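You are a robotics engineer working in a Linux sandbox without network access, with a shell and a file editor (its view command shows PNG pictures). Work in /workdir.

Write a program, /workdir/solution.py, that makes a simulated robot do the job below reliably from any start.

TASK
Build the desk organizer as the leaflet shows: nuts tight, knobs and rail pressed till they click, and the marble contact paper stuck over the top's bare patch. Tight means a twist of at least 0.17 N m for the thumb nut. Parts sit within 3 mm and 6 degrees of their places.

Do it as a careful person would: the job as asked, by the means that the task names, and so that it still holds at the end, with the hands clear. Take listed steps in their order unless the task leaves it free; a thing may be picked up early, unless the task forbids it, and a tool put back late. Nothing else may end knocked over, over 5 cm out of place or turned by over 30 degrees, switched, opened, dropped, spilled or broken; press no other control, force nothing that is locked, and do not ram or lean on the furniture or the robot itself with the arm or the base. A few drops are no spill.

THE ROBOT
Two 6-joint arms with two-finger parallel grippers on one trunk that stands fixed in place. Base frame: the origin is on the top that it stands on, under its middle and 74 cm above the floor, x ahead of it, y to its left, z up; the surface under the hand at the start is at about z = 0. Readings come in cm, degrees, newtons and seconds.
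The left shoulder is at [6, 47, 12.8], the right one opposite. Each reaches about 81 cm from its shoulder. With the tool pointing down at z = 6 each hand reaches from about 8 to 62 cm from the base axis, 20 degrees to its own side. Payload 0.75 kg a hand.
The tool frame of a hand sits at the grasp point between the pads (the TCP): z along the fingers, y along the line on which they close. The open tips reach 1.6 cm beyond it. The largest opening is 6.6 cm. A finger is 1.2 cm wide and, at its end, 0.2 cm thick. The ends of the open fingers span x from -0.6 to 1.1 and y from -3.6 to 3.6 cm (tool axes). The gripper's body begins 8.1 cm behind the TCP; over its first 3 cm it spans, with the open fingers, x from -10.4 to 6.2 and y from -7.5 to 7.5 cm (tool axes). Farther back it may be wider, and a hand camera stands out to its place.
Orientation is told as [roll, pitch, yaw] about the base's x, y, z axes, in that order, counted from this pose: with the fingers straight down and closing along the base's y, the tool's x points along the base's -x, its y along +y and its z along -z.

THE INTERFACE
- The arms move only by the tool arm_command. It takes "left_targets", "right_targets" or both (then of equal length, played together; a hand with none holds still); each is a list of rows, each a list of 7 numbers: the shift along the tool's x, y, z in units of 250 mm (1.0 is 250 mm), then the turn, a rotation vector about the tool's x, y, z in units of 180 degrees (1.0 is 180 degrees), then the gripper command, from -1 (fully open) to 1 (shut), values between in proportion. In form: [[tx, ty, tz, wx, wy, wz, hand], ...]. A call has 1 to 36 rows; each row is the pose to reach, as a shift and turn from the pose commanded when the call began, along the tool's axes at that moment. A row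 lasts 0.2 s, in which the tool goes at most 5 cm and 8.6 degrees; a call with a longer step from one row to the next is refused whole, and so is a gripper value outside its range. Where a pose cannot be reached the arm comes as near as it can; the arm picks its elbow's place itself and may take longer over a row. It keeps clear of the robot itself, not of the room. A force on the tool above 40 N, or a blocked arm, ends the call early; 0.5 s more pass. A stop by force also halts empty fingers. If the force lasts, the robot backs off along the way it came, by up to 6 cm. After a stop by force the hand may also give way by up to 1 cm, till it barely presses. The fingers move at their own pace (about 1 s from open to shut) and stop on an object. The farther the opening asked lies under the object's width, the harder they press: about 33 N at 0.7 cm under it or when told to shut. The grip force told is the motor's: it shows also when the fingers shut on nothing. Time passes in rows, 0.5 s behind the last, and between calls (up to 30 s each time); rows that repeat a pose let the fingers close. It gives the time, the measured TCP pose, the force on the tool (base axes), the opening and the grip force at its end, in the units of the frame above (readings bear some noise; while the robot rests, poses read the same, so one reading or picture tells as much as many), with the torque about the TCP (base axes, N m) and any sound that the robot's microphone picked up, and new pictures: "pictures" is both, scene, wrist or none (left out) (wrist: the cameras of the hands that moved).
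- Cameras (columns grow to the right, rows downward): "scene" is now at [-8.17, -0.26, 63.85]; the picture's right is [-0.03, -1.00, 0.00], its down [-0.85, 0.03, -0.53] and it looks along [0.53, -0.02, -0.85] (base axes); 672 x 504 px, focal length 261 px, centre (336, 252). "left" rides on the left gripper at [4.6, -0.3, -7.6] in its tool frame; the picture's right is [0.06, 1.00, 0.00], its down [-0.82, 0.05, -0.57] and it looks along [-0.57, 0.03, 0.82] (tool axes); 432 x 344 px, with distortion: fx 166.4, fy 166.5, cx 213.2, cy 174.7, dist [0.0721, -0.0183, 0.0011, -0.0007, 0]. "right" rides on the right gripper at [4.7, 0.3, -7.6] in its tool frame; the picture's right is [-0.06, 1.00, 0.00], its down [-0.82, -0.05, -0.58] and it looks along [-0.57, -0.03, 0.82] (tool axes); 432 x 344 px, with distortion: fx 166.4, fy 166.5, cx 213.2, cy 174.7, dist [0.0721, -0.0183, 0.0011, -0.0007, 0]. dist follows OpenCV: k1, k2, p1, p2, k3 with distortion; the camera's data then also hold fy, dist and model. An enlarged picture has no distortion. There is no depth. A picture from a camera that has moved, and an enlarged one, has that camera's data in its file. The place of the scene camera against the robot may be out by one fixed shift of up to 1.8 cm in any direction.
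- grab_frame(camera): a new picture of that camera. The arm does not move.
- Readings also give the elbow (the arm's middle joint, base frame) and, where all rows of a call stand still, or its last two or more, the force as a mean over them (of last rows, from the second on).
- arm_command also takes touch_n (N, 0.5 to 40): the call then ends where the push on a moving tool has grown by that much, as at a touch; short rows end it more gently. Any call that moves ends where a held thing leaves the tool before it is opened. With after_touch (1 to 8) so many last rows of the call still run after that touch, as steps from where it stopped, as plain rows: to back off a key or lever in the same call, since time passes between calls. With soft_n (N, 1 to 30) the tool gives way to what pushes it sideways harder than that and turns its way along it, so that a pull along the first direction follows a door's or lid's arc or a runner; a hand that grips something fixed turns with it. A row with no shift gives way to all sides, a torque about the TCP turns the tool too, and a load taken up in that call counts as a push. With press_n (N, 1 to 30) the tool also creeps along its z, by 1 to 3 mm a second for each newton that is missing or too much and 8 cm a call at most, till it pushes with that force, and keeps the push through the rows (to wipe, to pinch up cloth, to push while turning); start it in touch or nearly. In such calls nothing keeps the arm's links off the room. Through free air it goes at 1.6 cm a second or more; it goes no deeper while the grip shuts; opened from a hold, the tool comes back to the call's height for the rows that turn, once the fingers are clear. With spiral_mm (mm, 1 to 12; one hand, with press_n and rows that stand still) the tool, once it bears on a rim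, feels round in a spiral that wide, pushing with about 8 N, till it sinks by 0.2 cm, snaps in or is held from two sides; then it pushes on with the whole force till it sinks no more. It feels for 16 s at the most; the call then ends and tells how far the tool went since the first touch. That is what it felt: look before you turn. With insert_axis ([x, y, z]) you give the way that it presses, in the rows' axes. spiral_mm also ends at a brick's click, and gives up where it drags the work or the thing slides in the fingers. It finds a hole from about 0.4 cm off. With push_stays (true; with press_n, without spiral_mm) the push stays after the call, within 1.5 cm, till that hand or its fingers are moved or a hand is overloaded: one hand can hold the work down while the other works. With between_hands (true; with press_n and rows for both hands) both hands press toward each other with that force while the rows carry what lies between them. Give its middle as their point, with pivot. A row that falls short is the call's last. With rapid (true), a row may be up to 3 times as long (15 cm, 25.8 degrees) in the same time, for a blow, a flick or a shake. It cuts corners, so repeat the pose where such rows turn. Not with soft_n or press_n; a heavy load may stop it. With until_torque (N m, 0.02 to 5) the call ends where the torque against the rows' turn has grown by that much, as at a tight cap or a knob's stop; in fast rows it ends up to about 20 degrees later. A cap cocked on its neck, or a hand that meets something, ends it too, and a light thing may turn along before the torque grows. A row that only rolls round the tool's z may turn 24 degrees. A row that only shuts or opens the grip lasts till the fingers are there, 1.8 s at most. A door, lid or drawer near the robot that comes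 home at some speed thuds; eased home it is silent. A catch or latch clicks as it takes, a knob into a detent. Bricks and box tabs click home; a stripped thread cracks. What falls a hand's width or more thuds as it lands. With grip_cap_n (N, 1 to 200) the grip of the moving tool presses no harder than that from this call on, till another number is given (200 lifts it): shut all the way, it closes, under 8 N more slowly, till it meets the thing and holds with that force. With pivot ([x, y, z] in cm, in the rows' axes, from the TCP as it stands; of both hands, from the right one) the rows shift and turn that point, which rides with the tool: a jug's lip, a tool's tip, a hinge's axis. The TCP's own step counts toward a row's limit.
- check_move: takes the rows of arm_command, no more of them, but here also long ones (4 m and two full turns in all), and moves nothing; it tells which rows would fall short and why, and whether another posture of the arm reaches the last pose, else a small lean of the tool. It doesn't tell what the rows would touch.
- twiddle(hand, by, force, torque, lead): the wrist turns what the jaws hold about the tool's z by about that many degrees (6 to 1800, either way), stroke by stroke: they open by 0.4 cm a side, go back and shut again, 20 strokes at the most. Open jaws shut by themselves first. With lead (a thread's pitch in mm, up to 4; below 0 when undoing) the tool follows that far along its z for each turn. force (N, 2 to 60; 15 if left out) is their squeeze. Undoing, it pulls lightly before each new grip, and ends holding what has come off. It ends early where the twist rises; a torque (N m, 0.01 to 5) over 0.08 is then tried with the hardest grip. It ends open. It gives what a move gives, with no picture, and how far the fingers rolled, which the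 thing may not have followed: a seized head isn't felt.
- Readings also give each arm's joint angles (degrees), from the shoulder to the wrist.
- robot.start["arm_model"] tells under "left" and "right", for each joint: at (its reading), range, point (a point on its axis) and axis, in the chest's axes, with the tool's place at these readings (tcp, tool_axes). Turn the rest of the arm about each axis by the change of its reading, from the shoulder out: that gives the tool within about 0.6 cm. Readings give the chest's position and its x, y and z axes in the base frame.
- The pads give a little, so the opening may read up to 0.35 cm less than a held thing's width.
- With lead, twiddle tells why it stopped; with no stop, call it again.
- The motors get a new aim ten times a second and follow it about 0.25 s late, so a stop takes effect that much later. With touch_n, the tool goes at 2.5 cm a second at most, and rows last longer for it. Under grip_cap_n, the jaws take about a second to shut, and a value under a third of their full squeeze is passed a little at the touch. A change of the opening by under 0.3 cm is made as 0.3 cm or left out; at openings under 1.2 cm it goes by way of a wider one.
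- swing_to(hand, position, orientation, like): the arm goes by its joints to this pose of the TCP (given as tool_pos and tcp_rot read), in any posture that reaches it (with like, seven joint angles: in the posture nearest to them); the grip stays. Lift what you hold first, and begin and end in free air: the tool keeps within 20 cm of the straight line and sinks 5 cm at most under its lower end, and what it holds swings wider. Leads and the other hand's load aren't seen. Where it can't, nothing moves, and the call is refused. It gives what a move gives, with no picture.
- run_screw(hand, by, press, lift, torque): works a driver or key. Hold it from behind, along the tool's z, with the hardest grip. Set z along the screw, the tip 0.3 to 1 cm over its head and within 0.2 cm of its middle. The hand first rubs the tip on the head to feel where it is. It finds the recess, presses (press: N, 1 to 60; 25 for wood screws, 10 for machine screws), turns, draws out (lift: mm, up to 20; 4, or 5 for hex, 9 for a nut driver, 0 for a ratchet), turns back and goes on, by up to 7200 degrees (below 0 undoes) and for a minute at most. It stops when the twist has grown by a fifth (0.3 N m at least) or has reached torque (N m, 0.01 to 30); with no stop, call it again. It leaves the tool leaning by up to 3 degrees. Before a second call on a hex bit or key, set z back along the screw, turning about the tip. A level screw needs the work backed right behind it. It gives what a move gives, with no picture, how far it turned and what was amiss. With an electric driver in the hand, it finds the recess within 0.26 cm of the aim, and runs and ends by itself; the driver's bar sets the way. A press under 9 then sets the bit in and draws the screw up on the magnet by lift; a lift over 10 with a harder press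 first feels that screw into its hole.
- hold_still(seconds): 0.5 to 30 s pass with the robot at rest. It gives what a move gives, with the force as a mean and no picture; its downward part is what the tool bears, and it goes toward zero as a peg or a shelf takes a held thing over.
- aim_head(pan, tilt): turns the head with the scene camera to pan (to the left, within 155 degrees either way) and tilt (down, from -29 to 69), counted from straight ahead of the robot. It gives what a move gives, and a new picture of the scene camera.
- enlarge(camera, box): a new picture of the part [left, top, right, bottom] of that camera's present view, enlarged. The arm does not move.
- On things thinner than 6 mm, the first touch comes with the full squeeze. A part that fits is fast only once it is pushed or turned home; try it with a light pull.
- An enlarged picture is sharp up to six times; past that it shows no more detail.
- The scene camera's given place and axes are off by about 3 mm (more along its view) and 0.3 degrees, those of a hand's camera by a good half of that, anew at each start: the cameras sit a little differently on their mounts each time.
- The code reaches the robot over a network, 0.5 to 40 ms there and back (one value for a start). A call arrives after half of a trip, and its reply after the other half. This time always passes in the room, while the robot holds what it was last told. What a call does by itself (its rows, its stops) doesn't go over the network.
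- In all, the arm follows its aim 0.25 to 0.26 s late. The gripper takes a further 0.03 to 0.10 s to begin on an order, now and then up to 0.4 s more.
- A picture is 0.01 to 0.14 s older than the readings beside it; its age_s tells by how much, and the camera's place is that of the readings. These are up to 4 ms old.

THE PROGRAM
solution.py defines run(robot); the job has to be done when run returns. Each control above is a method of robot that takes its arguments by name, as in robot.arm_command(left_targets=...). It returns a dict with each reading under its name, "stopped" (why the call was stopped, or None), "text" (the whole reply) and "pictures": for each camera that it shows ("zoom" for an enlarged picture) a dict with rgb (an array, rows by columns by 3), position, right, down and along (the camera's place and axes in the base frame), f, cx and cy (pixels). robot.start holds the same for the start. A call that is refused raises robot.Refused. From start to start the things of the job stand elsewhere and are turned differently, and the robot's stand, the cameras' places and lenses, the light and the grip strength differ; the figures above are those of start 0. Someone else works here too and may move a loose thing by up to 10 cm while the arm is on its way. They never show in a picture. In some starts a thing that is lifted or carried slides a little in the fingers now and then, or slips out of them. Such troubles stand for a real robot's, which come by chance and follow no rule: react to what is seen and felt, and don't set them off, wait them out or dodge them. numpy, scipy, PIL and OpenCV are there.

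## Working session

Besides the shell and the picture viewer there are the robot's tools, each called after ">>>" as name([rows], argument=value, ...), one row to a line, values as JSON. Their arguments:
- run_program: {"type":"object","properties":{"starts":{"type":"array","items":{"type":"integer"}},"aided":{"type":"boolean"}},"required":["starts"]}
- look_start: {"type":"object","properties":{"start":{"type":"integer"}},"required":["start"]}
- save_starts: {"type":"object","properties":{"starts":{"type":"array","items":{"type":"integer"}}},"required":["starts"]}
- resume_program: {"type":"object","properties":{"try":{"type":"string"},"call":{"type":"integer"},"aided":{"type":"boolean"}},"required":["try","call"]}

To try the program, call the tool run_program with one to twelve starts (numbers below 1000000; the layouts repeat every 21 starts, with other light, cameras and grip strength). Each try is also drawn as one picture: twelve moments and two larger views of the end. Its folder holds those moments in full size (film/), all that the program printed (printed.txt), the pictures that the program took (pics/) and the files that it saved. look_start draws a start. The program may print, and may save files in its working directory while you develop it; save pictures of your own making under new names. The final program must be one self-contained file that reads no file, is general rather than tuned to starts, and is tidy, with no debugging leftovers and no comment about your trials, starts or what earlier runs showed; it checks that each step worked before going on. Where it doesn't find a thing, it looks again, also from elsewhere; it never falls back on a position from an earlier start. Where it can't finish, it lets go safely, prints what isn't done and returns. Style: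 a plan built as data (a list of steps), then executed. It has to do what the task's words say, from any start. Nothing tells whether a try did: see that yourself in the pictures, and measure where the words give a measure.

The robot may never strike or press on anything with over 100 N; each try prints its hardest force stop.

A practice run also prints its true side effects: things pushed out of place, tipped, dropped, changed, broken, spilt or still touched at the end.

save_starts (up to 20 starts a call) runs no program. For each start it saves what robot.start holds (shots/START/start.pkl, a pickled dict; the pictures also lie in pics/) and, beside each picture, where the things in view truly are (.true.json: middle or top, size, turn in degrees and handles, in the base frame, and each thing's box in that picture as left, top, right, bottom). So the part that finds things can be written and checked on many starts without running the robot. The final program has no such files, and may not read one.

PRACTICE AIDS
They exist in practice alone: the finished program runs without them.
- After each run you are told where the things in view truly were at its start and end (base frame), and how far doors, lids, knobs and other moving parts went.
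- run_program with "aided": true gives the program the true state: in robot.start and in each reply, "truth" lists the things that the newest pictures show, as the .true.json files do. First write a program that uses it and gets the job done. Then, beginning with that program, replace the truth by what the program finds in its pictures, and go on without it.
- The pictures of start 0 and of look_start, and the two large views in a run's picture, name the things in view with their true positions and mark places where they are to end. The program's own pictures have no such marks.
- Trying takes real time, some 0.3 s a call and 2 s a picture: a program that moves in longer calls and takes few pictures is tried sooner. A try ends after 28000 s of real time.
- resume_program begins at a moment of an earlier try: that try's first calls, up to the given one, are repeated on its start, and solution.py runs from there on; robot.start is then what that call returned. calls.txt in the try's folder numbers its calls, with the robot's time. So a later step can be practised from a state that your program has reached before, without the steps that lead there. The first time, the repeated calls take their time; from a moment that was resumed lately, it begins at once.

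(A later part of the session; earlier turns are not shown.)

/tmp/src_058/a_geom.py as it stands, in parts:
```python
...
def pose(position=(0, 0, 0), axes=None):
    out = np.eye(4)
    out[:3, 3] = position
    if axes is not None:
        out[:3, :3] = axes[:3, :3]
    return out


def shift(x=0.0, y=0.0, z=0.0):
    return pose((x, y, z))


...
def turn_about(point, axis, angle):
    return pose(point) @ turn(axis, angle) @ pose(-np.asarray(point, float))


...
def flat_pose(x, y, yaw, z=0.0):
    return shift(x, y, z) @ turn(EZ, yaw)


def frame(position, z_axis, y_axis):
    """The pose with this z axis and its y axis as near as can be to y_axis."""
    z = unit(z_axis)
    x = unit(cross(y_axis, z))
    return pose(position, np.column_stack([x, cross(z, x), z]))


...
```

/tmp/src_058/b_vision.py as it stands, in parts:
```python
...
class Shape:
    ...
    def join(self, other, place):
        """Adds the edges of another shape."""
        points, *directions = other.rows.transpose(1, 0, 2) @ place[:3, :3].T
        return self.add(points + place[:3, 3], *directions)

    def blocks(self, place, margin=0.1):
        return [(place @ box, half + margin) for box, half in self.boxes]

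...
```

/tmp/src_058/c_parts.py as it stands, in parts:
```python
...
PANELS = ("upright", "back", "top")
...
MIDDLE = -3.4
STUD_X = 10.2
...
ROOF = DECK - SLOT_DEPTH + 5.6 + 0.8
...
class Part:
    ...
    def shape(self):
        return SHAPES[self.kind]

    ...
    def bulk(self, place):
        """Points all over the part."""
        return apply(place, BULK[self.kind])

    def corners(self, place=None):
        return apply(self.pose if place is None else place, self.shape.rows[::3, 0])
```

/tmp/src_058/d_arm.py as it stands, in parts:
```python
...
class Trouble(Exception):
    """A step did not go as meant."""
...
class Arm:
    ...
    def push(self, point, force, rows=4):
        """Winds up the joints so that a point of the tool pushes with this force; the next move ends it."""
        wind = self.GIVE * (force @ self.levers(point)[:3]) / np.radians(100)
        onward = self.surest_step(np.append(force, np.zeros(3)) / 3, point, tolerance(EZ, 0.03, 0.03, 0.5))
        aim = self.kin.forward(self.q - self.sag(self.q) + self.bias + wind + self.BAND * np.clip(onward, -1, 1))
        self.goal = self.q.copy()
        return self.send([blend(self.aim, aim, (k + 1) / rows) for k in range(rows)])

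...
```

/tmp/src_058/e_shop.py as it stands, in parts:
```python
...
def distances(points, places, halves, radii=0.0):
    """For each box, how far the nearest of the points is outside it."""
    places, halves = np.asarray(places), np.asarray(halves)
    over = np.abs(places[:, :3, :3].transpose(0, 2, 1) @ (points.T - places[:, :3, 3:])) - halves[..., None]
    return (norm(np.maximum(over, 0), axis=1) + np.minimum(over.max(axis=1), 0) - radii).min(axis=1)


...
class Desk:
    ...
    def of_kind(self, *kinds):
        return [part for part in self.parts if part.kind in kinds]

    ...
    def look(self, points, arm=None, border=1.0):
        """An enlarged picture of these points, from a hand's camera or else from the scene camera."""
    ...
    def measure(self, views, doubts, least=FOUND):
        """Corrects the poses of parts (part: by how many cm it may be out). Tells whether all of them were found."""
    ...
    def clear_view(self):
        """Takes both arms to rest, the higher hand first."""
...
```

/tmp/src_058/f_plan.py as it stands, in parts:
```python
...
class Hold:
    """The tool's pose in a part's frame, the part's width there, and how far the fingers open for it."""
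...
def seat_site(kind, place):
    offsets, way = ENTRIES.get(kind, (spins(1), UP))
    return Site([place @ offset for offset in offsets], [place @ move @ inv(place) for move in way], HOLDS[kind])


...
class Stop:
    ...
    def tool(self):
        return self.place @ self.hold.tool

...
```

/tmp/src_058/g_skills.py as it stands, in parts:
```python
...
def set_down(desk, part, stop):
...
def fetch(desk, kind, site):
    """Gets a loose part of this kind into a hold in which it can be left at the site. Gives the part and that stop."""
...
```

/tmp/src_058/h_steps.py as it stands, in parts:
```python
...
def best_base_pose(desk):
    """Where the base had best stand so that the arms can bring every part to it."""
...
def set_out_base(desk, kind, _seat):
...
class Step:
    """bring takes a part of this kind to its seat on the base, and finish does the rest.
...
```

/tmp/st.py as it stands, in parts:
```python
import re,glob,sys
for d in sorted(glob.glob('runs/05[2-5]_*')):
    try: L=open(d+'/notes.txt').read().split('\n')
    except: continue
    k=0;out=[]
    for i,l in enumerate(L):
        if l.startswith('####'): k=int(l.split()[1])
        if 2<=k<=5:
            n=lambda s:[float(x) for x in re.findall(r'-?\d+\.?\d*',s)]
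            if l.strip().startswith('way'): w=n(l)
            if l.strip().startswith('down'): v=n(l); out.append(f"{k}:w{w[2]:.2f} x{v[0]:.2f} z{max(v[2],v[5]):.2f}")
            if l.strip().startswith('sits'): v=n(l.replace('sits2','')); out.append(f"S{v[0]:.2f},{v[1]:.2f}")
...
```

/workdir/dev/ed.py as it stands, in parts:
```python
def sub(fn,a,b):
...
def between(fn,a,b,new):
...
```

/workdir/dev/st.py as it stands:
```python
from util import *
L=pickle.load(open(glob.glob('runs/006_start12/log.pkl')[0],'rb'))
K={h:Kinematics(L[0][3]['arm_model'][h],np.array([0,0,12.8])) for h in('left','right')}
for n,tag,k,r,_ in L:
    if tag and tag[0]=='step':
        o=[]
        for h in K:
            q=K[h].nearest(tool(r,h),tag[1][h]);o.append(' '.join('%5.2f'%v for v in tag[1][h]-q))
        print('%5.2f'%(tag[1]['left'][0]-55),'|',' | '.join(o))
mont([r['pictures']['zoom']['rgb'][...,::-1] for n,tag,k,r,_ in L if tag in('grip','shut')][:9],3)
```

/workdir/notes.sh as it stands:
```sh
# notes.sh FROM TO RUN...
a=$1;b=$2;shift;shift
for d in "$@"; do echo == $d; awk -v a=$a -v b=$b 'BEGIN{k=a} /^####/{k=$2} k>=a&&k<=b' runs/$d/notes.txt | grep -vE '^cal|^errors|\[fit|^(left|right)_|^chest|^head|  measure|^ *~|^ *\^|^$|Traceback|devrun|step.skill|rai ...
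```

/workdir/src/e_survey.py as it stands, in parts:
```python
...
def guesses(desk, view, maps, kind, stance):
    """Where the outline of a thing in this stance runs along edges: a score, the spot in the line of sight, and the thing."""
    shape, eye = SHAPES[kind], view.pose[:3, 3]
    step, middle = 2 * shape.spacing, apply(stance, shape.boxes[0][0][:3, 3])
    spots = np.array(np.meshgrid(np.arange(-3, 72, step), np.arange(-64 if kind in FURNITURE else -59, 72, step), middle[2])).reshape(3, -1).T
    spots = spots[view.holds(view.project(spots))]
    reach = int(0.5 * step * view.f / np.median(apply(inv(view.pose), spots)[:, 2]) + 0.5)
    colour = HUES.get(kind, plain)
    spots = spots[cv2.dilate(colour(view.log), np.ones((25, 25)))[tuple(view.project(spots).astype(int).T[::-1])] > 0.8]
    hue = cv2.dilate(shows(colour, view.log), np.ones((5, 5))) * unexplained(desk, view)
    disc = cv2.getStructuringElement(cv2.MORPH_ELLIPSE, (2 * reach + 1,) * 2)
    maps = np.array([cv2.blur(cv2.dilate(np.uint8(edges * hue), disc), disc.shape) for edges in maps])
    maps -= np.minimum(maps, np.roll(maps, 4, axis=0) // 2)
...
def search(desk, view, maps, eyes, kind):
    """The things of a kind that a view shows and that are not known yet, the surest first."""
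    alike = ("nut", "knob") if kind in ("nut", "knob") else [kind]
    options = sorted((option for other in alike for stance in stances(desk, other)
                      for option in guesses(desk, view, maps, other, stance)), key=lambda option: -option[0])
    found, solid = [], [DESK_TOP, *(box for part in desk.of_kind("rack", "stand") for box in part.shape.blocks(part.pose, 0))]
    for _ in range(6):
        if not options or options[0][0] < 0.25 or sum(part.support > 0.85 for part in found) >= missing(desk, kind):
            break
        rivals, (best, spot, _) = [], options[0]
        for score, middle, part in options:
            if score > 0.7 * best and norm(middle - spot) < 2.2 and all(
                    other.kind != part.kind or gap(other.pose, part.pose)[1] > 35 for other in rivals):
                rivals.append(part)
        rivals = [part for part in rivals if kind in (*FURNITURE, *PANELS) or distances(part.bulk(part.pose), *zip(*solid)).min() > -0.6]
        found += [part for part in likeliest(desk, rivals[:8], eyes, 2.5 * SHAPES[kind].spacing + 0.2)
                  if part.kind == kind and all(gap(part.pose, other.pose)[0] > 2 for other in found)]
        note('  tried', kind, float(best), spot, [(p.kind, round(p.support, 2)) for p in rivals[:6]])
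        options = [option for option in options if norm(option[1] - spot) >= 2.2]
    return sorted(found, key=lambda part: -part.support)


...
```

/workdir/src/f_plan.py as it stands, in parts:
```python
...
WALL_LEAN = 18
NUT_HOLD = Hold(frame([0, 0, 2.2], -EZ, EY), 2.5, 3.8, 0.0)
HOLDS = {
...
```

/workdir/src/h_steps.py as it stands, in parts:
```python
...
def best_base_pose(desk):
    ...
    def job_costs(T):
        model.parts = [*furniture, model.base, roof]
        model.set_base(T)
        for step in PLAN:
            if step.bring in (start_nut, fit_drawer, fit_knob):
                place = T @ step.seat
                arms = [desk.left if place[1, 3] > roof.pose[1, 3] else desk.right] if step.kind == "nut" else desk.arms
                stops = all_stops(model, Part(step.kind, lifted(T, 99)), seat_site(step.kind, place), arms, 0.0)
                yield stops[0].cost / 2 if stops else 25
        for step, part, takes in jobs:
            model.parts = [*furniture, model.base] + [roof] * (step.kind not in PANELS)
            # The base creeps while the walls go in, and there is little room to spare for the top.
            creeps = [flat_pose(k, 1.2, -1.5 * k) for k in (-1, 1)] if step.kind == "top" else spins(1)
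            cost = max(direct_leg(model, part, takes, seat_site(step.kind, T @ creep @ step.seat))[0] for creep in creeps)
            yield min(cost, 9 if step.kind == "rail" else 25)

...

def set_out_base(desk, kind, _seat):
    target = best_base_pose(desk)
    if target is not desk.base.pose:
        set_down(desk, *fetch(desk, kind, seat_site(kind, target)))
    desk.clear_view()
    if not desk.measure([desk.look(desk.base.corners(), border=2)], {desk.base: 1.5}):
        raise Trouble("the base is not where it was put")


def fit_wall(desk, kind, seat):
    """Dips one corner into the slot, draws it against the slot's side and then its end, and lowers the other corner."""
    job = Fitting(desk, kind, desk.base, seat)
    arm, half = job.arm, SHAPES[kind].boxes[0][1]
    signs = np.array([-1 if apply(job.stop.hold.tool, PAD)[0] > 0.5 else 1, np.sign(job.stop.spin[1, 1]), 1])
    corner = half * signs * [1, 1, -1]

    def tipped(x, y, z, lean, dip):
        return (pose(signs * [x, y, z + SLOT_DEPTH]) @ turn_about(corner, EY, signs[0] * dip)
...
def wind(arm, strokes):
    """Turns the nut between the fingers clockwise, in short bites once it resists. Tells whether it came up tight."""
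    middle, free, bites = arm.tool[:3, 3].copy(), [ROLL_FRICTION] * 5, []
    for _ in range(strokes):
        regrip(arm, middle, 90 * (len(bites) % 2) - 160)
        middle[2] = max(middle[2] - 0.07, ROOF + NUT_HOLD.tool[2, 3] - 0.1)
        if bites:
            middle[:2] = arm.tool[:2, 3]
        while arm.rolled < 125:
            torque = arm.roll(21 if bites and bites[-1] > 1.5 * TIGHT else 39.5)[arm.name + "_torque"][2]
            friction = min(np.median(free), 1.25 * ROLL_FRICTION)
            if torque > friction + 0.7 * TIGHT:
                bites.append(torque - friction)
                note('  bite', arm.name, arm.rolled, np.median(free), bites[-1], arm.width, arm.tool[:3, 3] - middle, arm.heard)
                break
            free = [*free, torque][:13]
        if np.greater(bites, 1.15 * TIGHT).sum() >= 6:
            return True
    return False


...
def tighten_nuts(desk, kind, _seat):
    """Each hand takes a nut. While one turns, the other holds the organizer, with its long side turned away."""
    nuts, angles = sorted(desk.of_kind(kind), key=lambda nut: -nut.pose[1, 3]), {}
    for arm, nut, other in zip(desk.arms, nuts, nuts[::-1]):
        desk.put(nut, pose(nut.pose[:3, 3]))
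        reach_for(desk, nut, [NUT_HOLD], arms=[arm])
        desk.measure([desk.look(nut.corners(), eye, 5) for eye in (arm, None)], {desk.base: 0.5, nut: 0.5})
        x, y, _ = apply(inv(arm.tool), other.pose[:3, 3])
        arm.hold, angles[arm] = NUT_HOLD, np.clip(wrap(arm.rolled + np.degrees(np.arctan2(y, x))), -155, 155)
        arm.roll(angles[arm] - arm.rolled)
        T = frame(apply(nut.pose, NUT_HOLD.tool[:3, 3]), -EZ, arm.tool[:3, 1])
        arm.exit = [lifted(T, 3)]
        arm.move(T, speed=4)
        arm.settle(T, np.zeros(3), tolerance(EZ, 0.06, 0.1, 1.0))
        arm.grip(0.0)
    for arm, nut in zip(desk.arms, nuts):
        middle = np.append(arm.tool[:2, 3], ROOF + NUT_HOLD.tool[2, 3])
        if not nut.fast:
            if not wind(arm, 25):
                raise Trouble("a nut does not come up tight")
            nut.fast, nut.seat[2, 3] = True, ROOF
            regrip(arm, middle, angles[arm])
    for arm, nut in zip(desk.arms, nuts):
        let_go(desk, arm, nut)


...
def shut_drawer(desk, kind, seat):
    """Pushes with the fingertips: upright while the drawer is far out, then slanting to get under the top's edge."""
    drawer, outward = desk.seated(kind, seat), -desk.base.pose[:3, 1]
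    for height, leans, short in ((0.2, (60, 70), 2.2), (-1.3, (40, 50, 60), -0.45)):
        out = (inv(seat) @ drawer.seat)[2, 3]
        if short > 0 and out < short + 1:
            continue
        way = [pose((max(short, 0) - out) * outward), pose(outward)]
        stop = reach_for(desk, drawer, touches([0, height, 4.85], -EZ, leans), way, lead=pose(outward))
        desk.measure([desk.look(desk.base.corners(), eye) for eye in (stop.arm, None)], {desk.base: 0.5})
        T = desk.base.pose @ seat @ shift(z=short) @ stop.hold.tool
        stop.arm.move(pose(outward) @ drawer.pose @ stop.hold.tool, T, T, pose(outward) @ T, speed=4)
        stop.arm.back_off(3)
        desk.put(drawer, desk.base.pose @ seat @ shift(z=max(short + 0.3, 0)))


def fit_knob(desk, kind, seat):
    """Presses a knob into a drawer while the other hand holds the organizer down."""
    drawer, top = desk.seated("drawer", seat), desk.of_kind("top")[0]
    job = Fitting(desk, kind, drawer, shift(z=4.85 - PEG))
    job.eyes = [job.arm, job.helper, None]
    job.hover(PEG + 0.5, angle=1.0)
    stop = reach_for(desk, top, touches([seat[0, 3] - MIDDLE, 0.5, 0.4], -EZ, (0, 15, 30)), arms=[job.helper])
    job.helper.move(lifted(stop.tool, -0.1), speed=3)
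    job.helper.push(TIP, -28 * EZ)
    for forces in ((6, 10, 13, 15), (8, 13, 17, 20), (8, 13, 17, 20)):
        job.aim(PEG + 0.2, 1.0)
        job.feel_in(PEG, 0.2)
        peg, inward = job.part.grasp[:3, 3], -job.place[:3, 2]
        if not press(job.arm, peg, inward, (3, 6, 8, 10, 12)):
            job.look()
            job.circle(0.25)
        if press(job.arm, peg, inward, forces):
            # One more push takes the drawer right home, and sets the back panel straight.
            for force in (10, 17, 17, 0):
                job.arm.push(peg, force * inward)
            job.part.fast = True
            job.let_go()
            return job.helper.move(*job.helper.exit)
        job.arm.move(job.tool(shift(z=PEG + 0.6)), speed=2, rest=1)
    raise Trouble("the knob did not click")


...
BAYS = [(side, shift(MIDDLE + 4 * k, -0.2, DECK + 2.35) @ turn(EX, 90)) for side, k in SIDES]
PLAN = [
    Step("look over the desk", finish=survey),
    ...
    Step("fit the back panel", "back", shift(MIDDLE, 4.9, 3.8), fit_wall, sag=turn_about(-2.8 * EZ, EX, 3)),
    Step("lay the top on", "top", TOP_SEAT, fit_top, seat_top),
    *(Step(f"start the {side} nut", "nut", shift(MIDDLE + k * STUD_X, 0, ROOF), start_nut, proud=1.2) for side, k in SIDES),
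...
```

View /workdir/m.png

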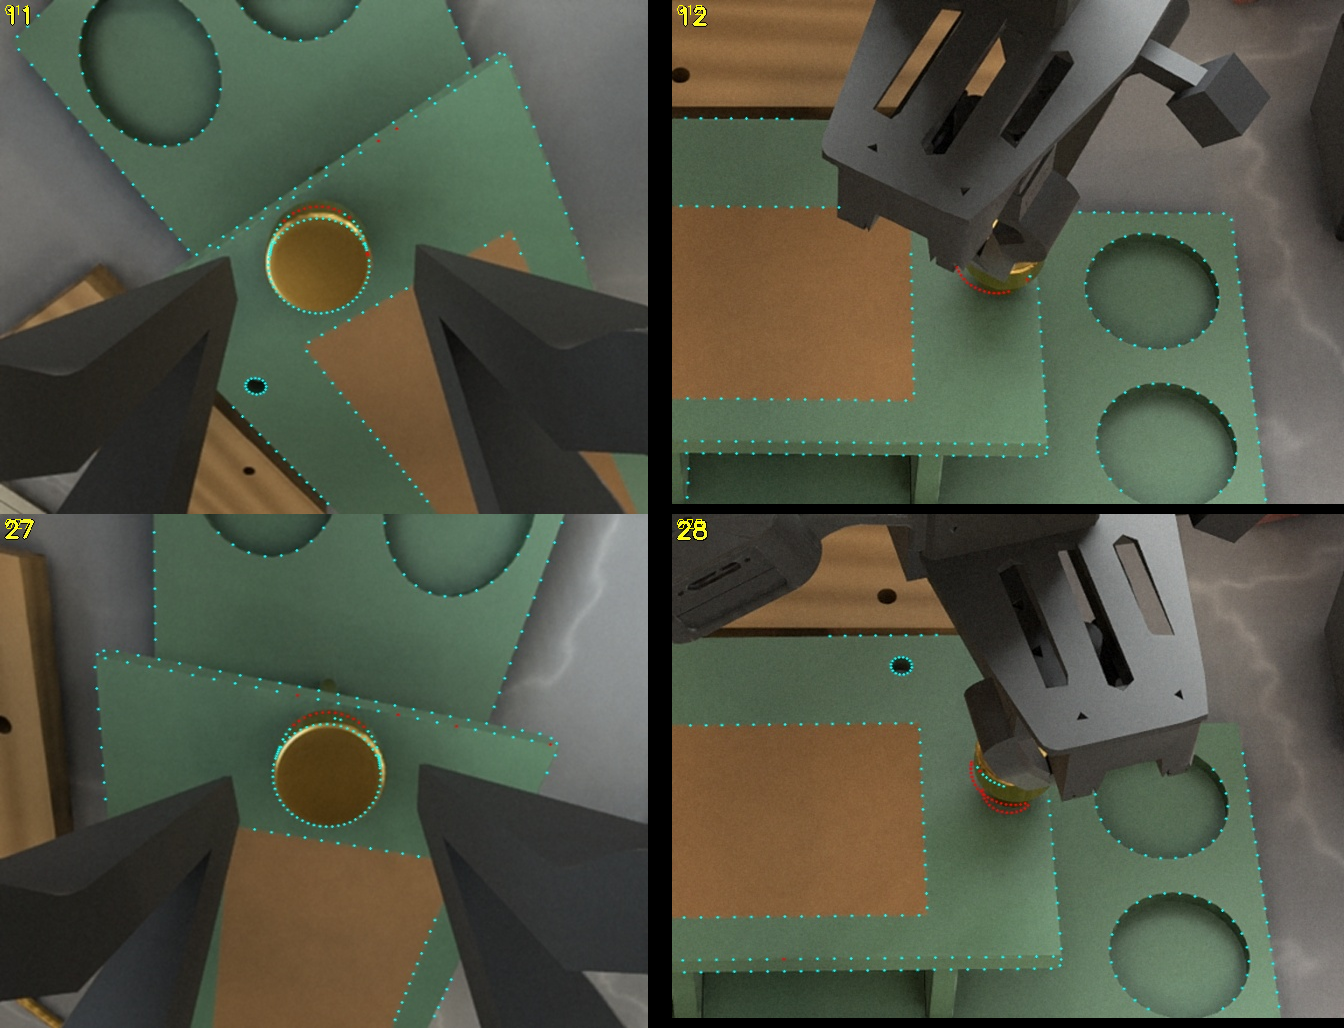

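```bash
cd /workdir; cat > /tmp/f1.py <<'EOF'
import glob,re,ast,sys
for f in sorted(glob.glob('/workdir/runs/05[568]_*/notes.txt')):
    T={}
    for l in open(f):
        if l.startswith('#### 1'): break
        m=re.match(r'\s+tried (.*?) ([\d.]+) \[\s*(\S+)\s+(\S+).*?\] (\[.*\])',l)
        if m:
            r=[s for k,s in ast.literal_eval(m[5]) if k==m[1]]
            T.setdefault(m[1],[]).append((float(m[2]),max(r,default=0),round(float(m[3])),round(float(m[4]))))
    o=''
    for k in ('leaflet','rack','block','stand','rail','short cup','tall cup'):
        v=T.get(k,[])
        if len(v)>1: o+=f' {k}:'+' '.join(f'{a:.2f}/{b:.2f}@{x},{y}' for a,b,x,y in sorted(v,key=lambda t:-t[1])[:3])
    print(f.split('/')[3][-5:],o)
EOF
python3 /tmp/f1.py | cut -c1-250; sed -n 1,30p src/e_shop.py; grep -n "def plain" -B32 -A14 src/b_vision.py | cut -c1-150
```

```text
art16  stand:0.63/0.72@28,-33 0.65/0.54@45,14 0.65/0.52@48,15 rail:0.62/0.75@39,10 0.49/0.50@44,11 0.30/0.36@39,6
art18  stand:0.71/0.76@38,-29 0.64/0.51@55,10 0.62/0.48@55,-12 rail:0.39/0.55@54,-23 0.49/0.49@52,-20 0.40/0.45@48,-23 short cup:0.57/0.90@33,-43 0.60/0.39@35,-64
tart2  stand:0.70/0.78@37,-27 0.61/0.54@50,-2 0.62/0.52@50,8 short cup:0.65/0.98@11,-1 0.73/0.57@47,-64
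art27  rail:0.48/0.61@22,-6 0.47/0.51@18,-5 short cup:0.75/0.85@49,-50 0.28/0.81@49,-64 0.27/0.75@46,-49
art28  stand:0.73/0.78@28,-37 0.60/0.52@54,-16 0.65/0.44@55,7 rail:0.49/0.53@11,-18 0.35/0.52@16,-15 0.43/0.49@14,-20
tart3  stand:0.74/0.82@29,-36 0.57/0.59@52,-12 0.66/0.53@53,-2
art31  stand:0.65/0.80@41,-27 0.55/0.71@55,-8 0.58/0.69@55,12
art33  stand:0.62/0.80@41,-28 0.56/0.78@59,-7 0.58/0.63@55,12
art34  stand:0.67/0.81@41,-28 0.59/0.68@57,-8 0.58/0.65@53,-5 rail:0.61/0.62@45,1 0.50/0.47@49,-2 0.47/0.41@63,-57 short cup:0.56/0.87@22,-46 0.62/0.44@34,-64
art35  stand:0.60/0.86@42,-33 0.64/0.65@57,7 rail:0.49/0.63@49,12 0.25/0.57@52,5 0.47/0.54@45,9
art40  stand:0.69/0.80@43,-26 0.61/0.58@57,2 0.55/0.58@56,4 rail:0.48/0.49@21,3 0.48/0.49@16,4 0.42/0.45@22,6
tart5  stand:0.68/0.80@44,-39 0.61/0.57@58,-16 0.55/0.52@53,3
art42  stand:0.70/0.79@39,-27 0.56/0.64@56,3 0.63/0.59@56,-7
art43  stand:0.68/0.77@39,-24 0.62/0.51@54,7 0.59/0.50@59,-12 short cup:0.57/0.81@29,-44 0.38/0.54@31,-60 0.55/0.47@35,-64
art46  stand:0.74/0.76@38,-39 0.58/0.41@55,1 0.63/0.40@55,-8
art48  stand:0.75/0.76@38,-33 0.62/0.62@58,10 0.62/0.49@54,-3 short cup:0.63/0.83@48,-49 0.36/0.49@31,-62
art50  stand:0.63/0.68@35,-27 0.60/0.63@62,-17 0.58/0.54@56,14 short cup:0.59/0.83@30,-41 0.38/0.48@34,-58 0.64/0.43@37,-63
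art51  stand:0.74/0.79@48,-26 0.60/0.61@45,-26 0.58/0.57@57,9 short cup:0.65/0.83@34,-27 0.33/0.54@35,-61 0.38/0.52@33,-59
art53  stand:0.68/0.84@40,-29 0.58/0.66@56,15 0.54/0.66@56,5 short cup:0.61/0.87@39,-14 0.67/0.45@35,-63
art55  stand:0.68/0.82@40,-29 0.59/0.61@57,-7 0.60/0.58@57,-3 short cup:0.62/0.86@22,-46 0.63/0.48@34,-64
art57  stand:0.73/0.77@41,-28 0.62/0.54@51,5 0.65/0.51@51,-14
art58  block:0.77/0.84@35,3 0.65/0.84@57,-62 0.59/0.70@42,-62 stand:0.65/0.69@28,-29 0.67/0.60@48,17 0.67/0.59@45,17
art59  stand:0.65/0.84@44,-27 0.61/0.70@57,-8 0.60/0.67@51,14
art60  stand:0.66/0.78@38,-27 0.64/0.64@55,12 0.63/0.64@55,0 short cup:0.57/0.91@33,-41 0.67/0.59@35,-63
art65  stand:0.64/0.85@35,-27 0.64/0.72@49,8 0.62/0.72@49,5
art66  stand:0.70/0.76@28,-35 0.60/0.52@52,-8 0.59/0.51@50,17
art68  stand:0.65/0.82@43,-39 0.57/0.59@52,2 0.57/0.57@56,-17
art69  stand:0.67/0.83@39,-32 0.59/0.55@54,6 0.63/0.54@55,-13
art70  stand:0.62/0.85@29,-36 0.63/0.80@52,-15
art73  stand:0.75/0.78@40,-26 0.58/0.54@54,13 0.58/0.46@22,6 rail:0.79/0.84@41,12 0.52/0.61@37,12 0.49/0.00@25,32
art74  stand:0.66/0.82@42,-29 0.57/0.67@53,14 0.56/0.67@58,-2
art75  stand:0.74/0.78@40,-27 0.58/0.58@54,13 0.57/0.57@55,-5
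art76  stand:0.69/0.79@42,-30 0.58/0.51@54,-2 0.58/0.51@54,13
art77  stand:0.70/0.82@42,-33 0.58/0.64@54,7 0.62/0.57@57,7
art79  block:0.50/0.84@54,-58 0.54/0.83@57,-63 0.72/0.81@35,1 stand:0.59/0.75@29,-32 0.57/0.73@46,12 0.62/0.71@45,14
art82  stand:0.69/0.79@41,-26 0.65/0.58@54,2 0.59/0.53@54,7
from d_arm import *


# ----------------------------------------------------------------------------
# The desk as the program knows it: cameras, calibration, parts, and free ways between them.
# ----------------------------------------------------------------------------

FOUND = 0.62
FIXED = "fixtures"
SPOTS = np.array(list(itertools.product(np.arange(8, 57, 1.5), np.arange(-49.5, 36, 1.5), [0.0])))
DESK_TOP = (shift(z=-50.35), [200, 200, 50])
# The arms keep off the sill, the wall and the things on the next table. These boxes count from the bag.
SURROUNDINGS = [(shift(45, 0, 65), [20, 200, 50]), (shift(50, 0, 0), [20, 200, 15]), (shift(5, -142, 0), [28, 20, 8])]


def distances(points, places, halves, radii=0.0):
    """For each box, how far the nearest of the points is outside it."""
    places, halves = np.asarray(places), np.asarray(halves)
    over = np.abs(places[:, :3, :3].transpose(0, 2, 1) @ (points.T - places[:, :3, 3:])) - halves[..., None]
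    return (norm(np.maximum(over, 0), axis=1) + np.minimum(over.max(axis=1), 0) - radii).min(axis=1)


def on_desk(x):
    return np.array([x[0], x[1], 0, 0, 0, x[2]])


def nudged(T, six):
    """A pose shifted and turned about its own origin, in the desk's axes."""
    return pose(T[:3, 3] + six[:3], rotation(six[3:]) @ T[:3, :3])
```

```bash
cd /workdir; cat dev/svall.sh; cat dev/sv.py 2>/dev/null | head -60; grep -n "plain\|COLOURS\|def shows\|def green\|def brown\|def blue" -A3 src/b_vision.py src/c_parts.py | cut -c1-170 | head -70
```

```text
python3 sv.py $(seq 21 30) > /tmp/o1 2>&1 & python3 sv.py $(seq 31 40) > /tmp/o2 2>&1; wait; cat /tmp/o1 /tmp/o2
from ov import *
from boot import from_truth
import time,e_shop,e_survey
def quiet(*w): pass
e_shop.SHOW=e_shop.RECORD=e_shop.note=e_survey.note=quiet
def sketch(v,d):
    im=v.rgb[...,::-1].copy()
    for p in d.parts:
        s=Sighting(v,p.shape,lambda x:p.pose,None,d.blocks(p),COLOURS.get(p.kind));s.search(np.zeros(1),.1);s.equations(np.zeros(1),.25);draw([s],np.zeros(1),im=im)
    return im
def compare(d,t):
    tr=copy.copy(d);tr.parts=[];from_truth(tr,t);out=[];off=(d.base.pose-tr.base.pose)[:2,3]
    for k in THINGS:
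        for p in d.of_kind(k):
            u=min(tr.of_kind(k),key=lambda u:gap(u.pose,p.pose)[0],default=None);bad=p.support<.75
            s=f'{k}:{p.support:.2f}'
            if u:
                c=apply(p.pose,[0,0,2.05]) if k=='rail' else p.pose[:3,3]
                e=norm(c[:2]-u.pose[:2,3]-off);a=0 if k in ROUND else wrap(yaw_of(p.pose)-yaw_of(u.pose),180 if k=='rail' else 360)
                if e>1.5 or abs(a)>4: s+=f'!!({e:.1f},{a:.0f})@{c[0]:.0f},{c[1]:.0f}';bad=True
            if k=='rail': s+=f'z{p.pose[2,3]:.1f}';bad=True
            if k in('bag','leaflet','block'): s+=f'@{p.pose[0,3]:.0f},{p.pose[1,3]:.0f},{yaw_of(p.pose):.0f}'
            if bad: out.append(s)
        if missing(d,k): out.append(f'MISSING:{k}({len(d.of_kind(k))}/{len(tr.of_kind(k))})')
    return ' '.join(out)
if __name__=='__main__':
    if '-v' in sys.argv: e_survey.note=print;sys.argv.remove('-v')
    for n in map(int,sys.argv[1:]):
        d,v,t=over(n);d.lost=set();d.base=Part('base',np.eye(4));looks=[]
        d.look=lambda *a,**k:looks.append(1) or v
        t0=time.time();d.parts=[d.base];find_base(d,v)
        d.adjust([(None,None,*d.locate_camera(v,d.base.shape,d.base.pose,[3]*6,1.0)[:2])],d.base.pose);v.pose=d.scene_pose()
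        hunt(d,v,[None],THINGS);pickle.dump(d.parts,open(f'/workdir/cache/parts{n%21}.pkl','wb'))
        print(n,f'{time.time()-t0:.0f}s',len(looks),compare(d,t),flush=True)
        cv2.imwrite(f'/tmp/sv{n}.png',sketch(v,d))
src/b_vision.py:62:def shows(colour, log):
src/b_vision.py-63-    """How well pixels fit a colour; glare fits any."""
src/b_vision.py-64-    return np.maximum(colour(log), 0.8 * ramp(log[..., 1], 5.37, 5.48))
src/b_vision.py-65-
--
src/c_parts.py:9:def green(log):
src/c_parts.py-10-    return ramp(log[..., 1] - log[..., 0], 0.05, 0.13) * ramp(log[..., 1] - log[..., 2], -0.07, 0.0)
src/c_parts.py-11-
src/c_parts.py-12-
--
src/c_parts.py:21:def brown(log):
src/c_parts.py-22-    return ramp(log[..., 0] - log[..., 2], 0.15, 0.25) * ramp(log[..., 1] - log[..., 2], 0.04, 0.1)
src/c_parts.py-23-
src/c_parts.py-24-
src/c_parts.py:25:def blue(log):
src/c_parts.py-26-    return ramp(log[..., 2] - log[..., 1], 0.12, 0.22)
src/c_parts.py-27-
src/c_parts.py-28-
src/c_parts.py:29:def plain(log):
src/c_parts.py-30-    return ramp(np.ptp(log, axis=-1), 0.4, 0.25)
src/c_parts.py-31-
src/c_parts.py-32-
--
src/c_parts.py:37:COLOURS = {"upright": green, "drawer": pink, "nut": yellow, "knob": yellow, "rail": yellow, "block": brown, "bag": brown,
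src/c_parts.py:38:           "stand": plain, "back": pale}
src/c_parts.py-39-
src/c_parts.py-40-ROUND = ("nut", "knob", "tall cup", "short cup")
src/c_parts.py-41-SMALL = (*ROUND, "rail", "drawer")
```

```bash
cd /workdir; cat dev/ov.py; ls runs/058_start79/pics | head -30 | tr '\n' ' '
```

```text
import sys;sys.path.insert(0,'/workdir/dev')
from util import *
def over(n):
    d,v,t=pickle.load(open(f'/workdir/cache/over{n}.pkl','rb'))
    for s in range(-3,3): v.masked[504+s::504]=v.masked[:,672+s::672]=1
    return d,v,t
000_left.json 000_left.png 000_right.json 000_right.png 000_scene.json 000_scene.png 003_scene.json 003_scene.png 004_zoom.json 004_zoom.png 005_zoom.json 005_zoom.png 006_zoom.json 006_zoom.png 007_zoom.json 007_zoom.png 008_zoom.json 008_zoom.png 009_zoom.json 009_zoom.png 010_zoom.json 010_zoom.png 011_zoom.json 011_zoom.png 012_zoom.json 012_zoom.png 013_zoom.json 013_zoom.png 015_zoom.json 015_zoom.png 
```

```bash
cd /workdir; sh notes.sh 5 5 058_start77 058_start69 | grep -v "seen\|lined" | head -44 | cut -c1-200; python3 /tmp/st.py 2>&1 | tail -30 | cut -c1-200
```

```text
== 058_start77
#### 5 fit the back panel call 233 t 320.4 real 906 cpu 102
leg back True left 1.46 .0 [46.7 -2.44 126.24 2.98 55.34 -44.48] [53.43 30.03 77.95 1.82 71.16 142.19] []
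 gripped back .27 [.08 -.03 -.12 -.12 .04 -.18]
 way dipped [-.61 -.1 -.42]
 way [-.6 -.02 -.43]
 way [-.58 -. -.42]
 way [-.27 .06 -.67]
 way [.2 .21 -.66]
 way [.39 .25 -.85]
 way [.36 .28 -.94]
 way [.38 .13 -.87]
 way [.24 .06 -.87]
 down [.16 -.01 .03] [.16 -. .02]
 sits back [.09 -.17 6.09] .98
 sits2 back [.08 .03 3.28] .97
 TRUE back [-3.42 4.86 3.8] yaw -180 tilt 2 [1.0, 6.6]
== 058_start69
#### 5 fit the back panel call 280 t 368.1 real 1004 cpu 136
leg back True left 5.61 .11 [45.24 19.75 97.24 -9.3 75.76 -33.18] [47.13 30.14 54.13 20.9 89.7 111.81] [59.28 13.3 77.63 .32 66.19 -2.02] [45.19 24.46 92.93 28.41 42.07 -
 gripped back .27 [.08 .05 .09 -.26 .01 .05]
 gripped back .27 [.03 .03 .14 -.05 .37 .07]
 way dipped [-.46 -.15 -.18]
 way [-.55 .07 -.52]
 way [-.55 .07 -.52]
 way [-.4 .08 -.68]
 way [.09 .21 -.75]
 way [.36 .15 -.71]
 way [.31 .2 -.9]
 way [.27 .11 -.97]
 way [.22 .09 -.97]
 down [.12 -.04 -.02] [.12 -.01 -.02]
 sits back [.75 -.12 8.44] .98
 sits2 back [.84 -.14 6.38] .98
 inspect(desk, step, step.proud)
d_arm.Trouble: the back sits 9 mm and 6 degrees off its place
 TRUE back [-3.28 5.38 3.8] yaw -180 tilt 10 [1.0, 6.6]
leg back True right .72 .11 [46.77 32.37 75.9 13.38 62.27 135.3] [48.7 30.02 79.67 10.38 58.29 137.52] []
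 gripped back .3 [-.03 -.31 .29 .2 -.47 -.15]
 way dipped [-.26 .1 .61]
 way [-.33 .07 .27]
 way [-.31 .05 .26]
 way [-.19 -.3 .38]
 way [.27 .15 -.23]
052 0 2:w-.70 x.04 z-.02 S.00,-.03 3:w-.70 x.03 z.05 S.01,-.04 4:w-.70 x.06 z.13 S.18,-.21 5:w-1.10 x.20 z-.01 S.19,-.21
052 1 2:w-.70 x.05 z-.01 S.01,-.08 3:w-.70 x.10 z.09 S.12,-.22 4:w-.70 x.10 z.16 S.10,-.27 5:w-1.10 x.04 z.07 S.27,-.17
052 10 2:w-.70 x-.01 z.02 S.03,-.16 3:w-.70 x-.01 z-.04 S.04,-.04 4:w-.70 x.08 z.05 S.03,-.04 5:w-1.10 x.22 z-.02 S.11,-.16
052 15 2:w-.70 x.07 z-.06 S.10,-.16 3:w-.70 x-.06 z.01 S.05,-.05 4:w-.70 x.02 z.41 4:w-.70 x-.02 z.07 S.01,-.15 5:w-1.10 x-.05 z.18 S.05,-.16
052 16 
052 17 2:w-.70 x-.03 z.02 S.07,-.22 3:w-.70 x.06 z.04 S.18,-.25 4:w-.70 x.04 z.06 S.10,-.22 5:w-1.10 x.02 z.10 S.62,-.27 S.36,-.06 5:w-1.10 x.54 z.05 S.25,-.13
052 18 2:w-.70 x.05 z.01 S.05,-.02 3:w-.70 x.03 z.05 S.05,-.16 4:w-.70 x.07 z.10 S.08,-.21 5:w-1.10 x.21 z.01 S.11,-.16
052 2 2:w-.70 x-.03 z.03 S.05,-.19 3:w-.70 x.04 z.23 S.04,-.03 4:w-.70 x.06 z-.01 S.03,-.05 5:w-1.10 x.09 z.09 S.10,-.13
052 3 2:w-.70 x-.04 z-.02 S.01,-.15 3:w-.70 x-.03 z.20 S.02,-.02 4:w-.70 x.02 z.22 S.09,-.17 5:w-1.10 x.42 z.65 5:w-1.10 x.59 z.69
052 4 2:w-.70 x-.03 z.09 S.08,-.30 3:w-.70 x.05 z.18 S.06,-.25 4:w-.70 x.02 z.08 S.05,-.27 5:w-1.10 x.38 z-.01 S.03,-.11
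052 5 2:w-.70 x.04 z.01 S.09,-.23 3:w-.70 x.03 z-.00 S.08,-.23 4:w-.70 x.10 z-.01 S.02,-.22 5:w-1.10 x.05 z.06 S.42,-.08
052 9 2:w-.70 x.01 z-.05 S.01,-.16 3:w-.70 x-.02 z.02 S.08,-.17 4:w-.70 x.08 z.16 S.08,-.14 5:w-1.10 x-.02 z.06 S.40,-.14
053 10 
055 16 2:w-.59 x-.01 z.02 S.15,-.14 3:w-.54 x-.05 z-.03 S.18,-.12 4:w-.53 x.01 z-.00 S.15,-.48 5:w-.96 x.28 z-.03 S.08,-.09
055 18 2:w-.58 x.06 z.05 S.02,-.15 3:w-.51 x.02 z.06 S.05,-.16 4:w-.56 x.03 z-.01 S.08,-.03 5:w-1.01 x.18 z-.04 S.14,-.11
055 2 2:w-.63 x-.06 z-.02 S.05,-.18 3:w-.53 x.01 z.01 S.06,-.03 4:w-.51 x.04 z.00 S.05,-.04 5:w-.99 x.57 z.04 S.58,.02 S.34,.01
055 27 2:w.17 x.54 z.12 S.91,.05 S.65,.03 2:w-.55 x-.04 z.16 S.01,-.14 3:w-.48 x.02 z.09 S.03,-.01 4:w-.56 x.07 z.02 S.10,-.16 5:w-.99 x.38 z.19 S.21,-.15
055 28 2:w-.48 x.01 z.08 S.05,-.17 3:w-.57 x.07 z-.03 S.05,-.01 4:w-.09 x.12 z.45 4:w-.58 x-.01 z.09 S.13,-.17 5:w-.92 x.21 z-.02 S.11,-.14
055 3 2:w.05 x.46 z.14 S.68,-.01 S.43,-.27 3:w-.56 x-.00 z-.02 S.01,-.01 4:w-.57 x.05 z-.03 S.14,-.18 5:w-.72 x.46 z.71 5:w-.65 x-.23 z.24 S.09,-.15
055 31 2:w-.56 x-.02 z.03 S.04,-.16 3:w-.50 x.01 z.05 S.04,-.02 4:w-.46 x.08 z.06 S.11,-.14 5:w-.90 x.29 z-.01 S.44,-.17
055 33 2:w-.58 x-.04 z.13 S.04,-.12 3:w-.55 x.02 z.00 S.09,-.13 4:w-.57 x.05 z-.02 S.00,-.02 5:w-.93 x.54 z.07 S.58,-.16 S.48,.08 5:w-.92 x.10 z.10 S.17,-.09
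055 34 2:w-.55 x-.02 z-.01 S.06,-.17 3:w-.60 x.00 z-.00 S.06,-.05 4:w-.47 x.04 z.10 S.03,-.05 5:w-.22 x.53 z.54 5:w-.68 x.51 z.69 5:w-.83 x.01 z.04 S.01,-.04 S.05,.05
055 35 2:w-.42 x-.01 z.36 2:w-.64 x-.02 z.03 S.01,-.14 3:w-.55 x.02 z.05 S.07,-.04 4:w-.38 x.07 z.19 S.10,-.15 5:w-.69 x.82 z.59 5:w-.66 x.03 z.18 S.09,-.16
055 40 2:w-.59 x-.03 z-.00 S.03,-.15 3:w-.59 x.01 z.00 S.06,-.03 4:w-.56 x.06 z-.00 S.07,-.04
055 5 2:w-.47 x.04 z.08 S.04,-.09 3:w-.45 x-.02 z.11 S.08,-.03 4:w-.45 x.04 z.13 S.05,-.16 5:w-.87 x.02 z.17 S.48,-.13 S.38,-.05
```

```bash
cd /workdir; sh notes.sh 8 8 058_start70 058_start82 | grep -v "^ [a-z.]*(\|TRUE" | head -62 | cut -c1-130; sh notes.sh 17 17 058_start77 | head -16 | cut -c1-130
```

```text
== 058_start70
#### 8 start the right nut call 446 t 556.9 real 1196 cpu 104
 tried nut .31 [18.29 -20.29 2.] [('knob', .0), ('nut', .0)]
 tried nut .3 [12.71 -19.13 2.] [('knob', .0), ('nut', .0)]
 tried nut .31 [50.59 -27.32 2.] [('knob', .0), ('nut', .0)]
 tried nut .29 [48.28 -26.86 2.] [('knob', .0), ('nut', .0)]
 tried nut .98 [49.28 -27.26 2.] [('nut', .79)]
leg nut True right 1.01 .0 [24.5 31.13 85.18 .13 63.05 -122.67] [58.98 19.81 88.54 .09 71.07 1.67] []
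 gripped nut 2.36 [.05 -.11 -.06 -.52 .23 .02]
 seen [-. .13 1.94 .06 2.97 -.25]
 lined [-.02 .02 .03 -.29 -.11 -.15]
 seen [-.05 .04 1.24 -.2 .06 -.11]
 lined [.07 .1 .05 -.02 -.35 -.1]
 feel [.17 .1 1.05]
 feel [.11 .08 1.04]
 feel [. -.3 1.02]
 feel [.14 -.2 1.03]
 job.feel_in(STUD_TOP - ROOF, .3)
d_arm.Trouble: the nut did not find its way in
 seen [-.22 -.15 2.04 .18 -3.04 .07]
 lined [.06 . .01 .21 .28 -.05]
 seen [.01 .02 1.23 -.02 2.9 -.01]
 lined [.12 .05 . .14 -.52 -.08]
 feel [.15 -.03 1.03]
 feel [-.01 -.07 .96]
 feel [-.01 -.08 .55]
 feel [-.01 -.08 .55]
 sits nut [.02 .17 .73] .83
== 058_start82
#### 8 start the right nut call 416 t 539.8 real 1183 cpu 100
leg nut True right .92 .0 [36.92 -6.2 140.79 1.92 46.03 -97.74] [56.21 26.76 77.23 1.92 76.63 -2.19] []
 gripped nut 2.36 [-.08 .09 .1 -.15 -.27 .01]
 seen [-.17 .05 1.98 .31 3.54 .34]
 lined [.04 . .15 -.17 -.38 .04]
 seen [.04 .02 1.34 -.06 -.1 .1]
 lined [.07 .01 .09 -.15 -.4 .01]
 feel [.19 -.01 1.02]
 feel [.15 .02 1.01]
 feel [-. -.04 .94]
 feel [-.01 -.01 .85]
 job.feel_in(STUD_TOP - ROOF, .3)
d_arm.Trouble: the nut did not find its way in
d_arm.Trouble: the nut or its seat is not to be seen
 seen [.05 .41 2.15 .1 .26 .44]
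 lined [. -.04 .04 -.19 .45 .06]
 seen [-.02 -.04 1.23 -.13 .68 .05]
 lined [-.05 .06 -. .47 .88 .08]
 feel [.02 -.06 1.06]
 feel [-.06 -.1 .59]
 feel [-.06 -.1 .59]
 feel [-.06 -.1 .59]
 sits nut [.07 .06 1.8] .92
== 058_start77
#### 17 set the short cup in call 1182 t 1556.2 real 2996 cpu 215
leg short cup True right 1.07 .11 [74.15 10.17 116.69 -3.34 38.14 -2.47] [61.35 9.31 115.36 -10.01 40.98 19.2] []
 gripped short cup 4.22 [-.03 .07 .1 -.11 -.21 -.34]
 seen [.03 .05 1.51 .05 .15 -.08]
 lined [.05 -.15 -.2 -.38 -.22 .18]
 seen [.06 -.15 .62 -.33 -.21 .18]
 lined [.11 .01 .08 -.06 -.03 -.08]
 feel [-.11 -.21 .44]
 feel [-.06 .06 .38]
 feel [.05 .12 .42]
 feel [.01 .14 .43]
 job.feel_in(DECK - seat[2, 3], .25)
d_arm.Trouble: the short cup did not find its way in
 TRUE short cup [12.4 -3. 3.8] yaw 110 tilt 2 [1.5, 6.2]
 seen [-.1 .09 1.63 .17 -.23 .16]
```

```bash
cd /workdir/dev; cat > /tmp/e.py <<'EOF'
from ed import *
# A: nuts
sub('f_plan','NUT_HOLD = Hold(frame([0, 0, 2.2], -EZ, EY)','NUT_HOLD = Hold(frame([0, 0, 2.4], -EZ, EY)')
sub('h_steps','ROOF + NUT_HOLD.tool[2, 3] - 0.1)','ROOF + NUT_HOLD.tool[2, 3] - 0.05)')
sub('h_steps','''        desk.put(nut, pose(nut.pose[:3, 3]))
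''','''        desk.put(nut, desk.base.pose @ shift(MIDDLE + np.copysign(STUD_X, nut.seat[0, 3]), 0, ROOF + 0.1))
''')
sub('h_steps','{desk.base: 0.5, nut: 0.5})','{desk.base: 0.5})')
# E: base
between('h_steps','def set_out_base','def fit_wall','''def set_out_base(desk, kind, _seat):
    base = desk.base
    base.home = base.home or seat_site(kind, best_base_pose(desk))
    for _ in range(3):
        if np.less(gap(base.pose, base.home.places[0]), (0.9, 2.0)).all():
            return
        set_down(desk, *fetch(desk, kind, base.home))
        desk.clear_view()
        if not desk.measure([desk.look(base.corners(), border=2)], {base: 1.5}):
            raise Trouble("the base is not where it was put")


''')
sub('h_steps','creeps = [flat_pose(k, 1.2, -1.5 * k) for k in (-1, 1)]','creeps = [flat_pose(k, 1.2, -2.5 * k) for k in (-1, 1)]')
# D: walls
between('h_steps','PLAN = [','    Step("lay the top on"','''WALLS = [*(Step(f"the {side} upright", "upright", flat_pose(MIDDLE + 8 * k, -0.4, -90 if k < 0 else 90, 3.8), fit_wall)
           for side, k in (("left", -1), ("middle", 0), ("right", 1))),
         Step("the back panel", "back", shift(MIDDLE, 4.9, 3.8), fit_wall, sag=turn_about(-2.8 * EZ, EX, 3))]
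PLAN = [
    Step("look over the desk", finish=survey),
    Step("set out the base", "base", finish=set_out_base),
    *(replace(wall, name=f"{verb} {wall.name}") for verb in ("fit", "check") for wall in WALLS),
''')
sub('h_steps','job.helper.push(TIP, -28 * EZ)','job.helper.push(TIP, -26 * EZ)')
# C: furniture
sub('e_survey','np.arange(-64 if kind in FURNITURE else -59, 72, step)','np.arange(-59, 72, step)')
sub('e_survey','''    found, solid = [], [DESK_TOP, *(box for part in desk.of_kind("rack", "stand") for box in part.shape.blocks(part.pose, 0))]
''','''    found, others = [], desk.of_kind("leaflet", "rack", "stand")
    solid = [DESK_TOP, NEXT_TABLE, *(box for part in others if kind not in PANELS for box in part.shape.blocks(part.pose, 0))]
    options = [option for option in options[:400] if kind == "bag" or distances(option[2].bulk(option[2].pose), *zip(*solid)).min() > -0.6]
''')
sub('e_survey','''        rivals = [part for part in rivals if kind in (*FURNITURE, *PANELS) or distances(part.bulk(part.pose), *zip(*solid)).min() > -0.6]
''','')
sub('e_shop','''DESK_TOP = (shift(z=-50.35), [200, 200, 50])
''','''DESK_TOP = (shift(z=-50.35), [200, 200, 50])
NEXT_TABLE = (shift(y=-160.5), [200, 100, 50])
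''')
EOF
python3 - < /tmp/e.py; cd ..; grep -n "^def resting" -B12 -A6 src/c_parts.py | cut -c1-60 | head -5; cat dev/ed.py
```

```text
171-BULK["paper"] = grid_points([2, -3.7, -14], [7.8, 3.7, 0
172-# How a part may be put down on the desk; and how it may
173-STANCES = {"drawer": [shift(z=4.85), shift(z=2.35) @ tur
174-           "upright": [shift(z=0.4) @ turn(EX, 90), shif
175-           "top": [shift(z=5.8) @ turn(EX, 90)], "paper"
def sub(fn,a,b):
    fn='/workdir/'+(fn if '/' in fn or '.' in fn else 'src/'+fn+'.py')
    s=open(fn).read(); assert s.count(a)==1,(fn,a,s.count(a)); open(fn,'w').write(s.replace(a,b))
def between(fn,a,b,new):
    fn='/workdir/'+(fn if '/' in fn or '.' in fn else 'src/'+fn+'.py')
    s=open(fn).read(); assert s.count(a)==1,(fn,a,s.count(a)); i=s.index(a); j=s.index(b,i+1) if b else len(s); open(fn,'w').write(s[:i]+new+s[j:])
```

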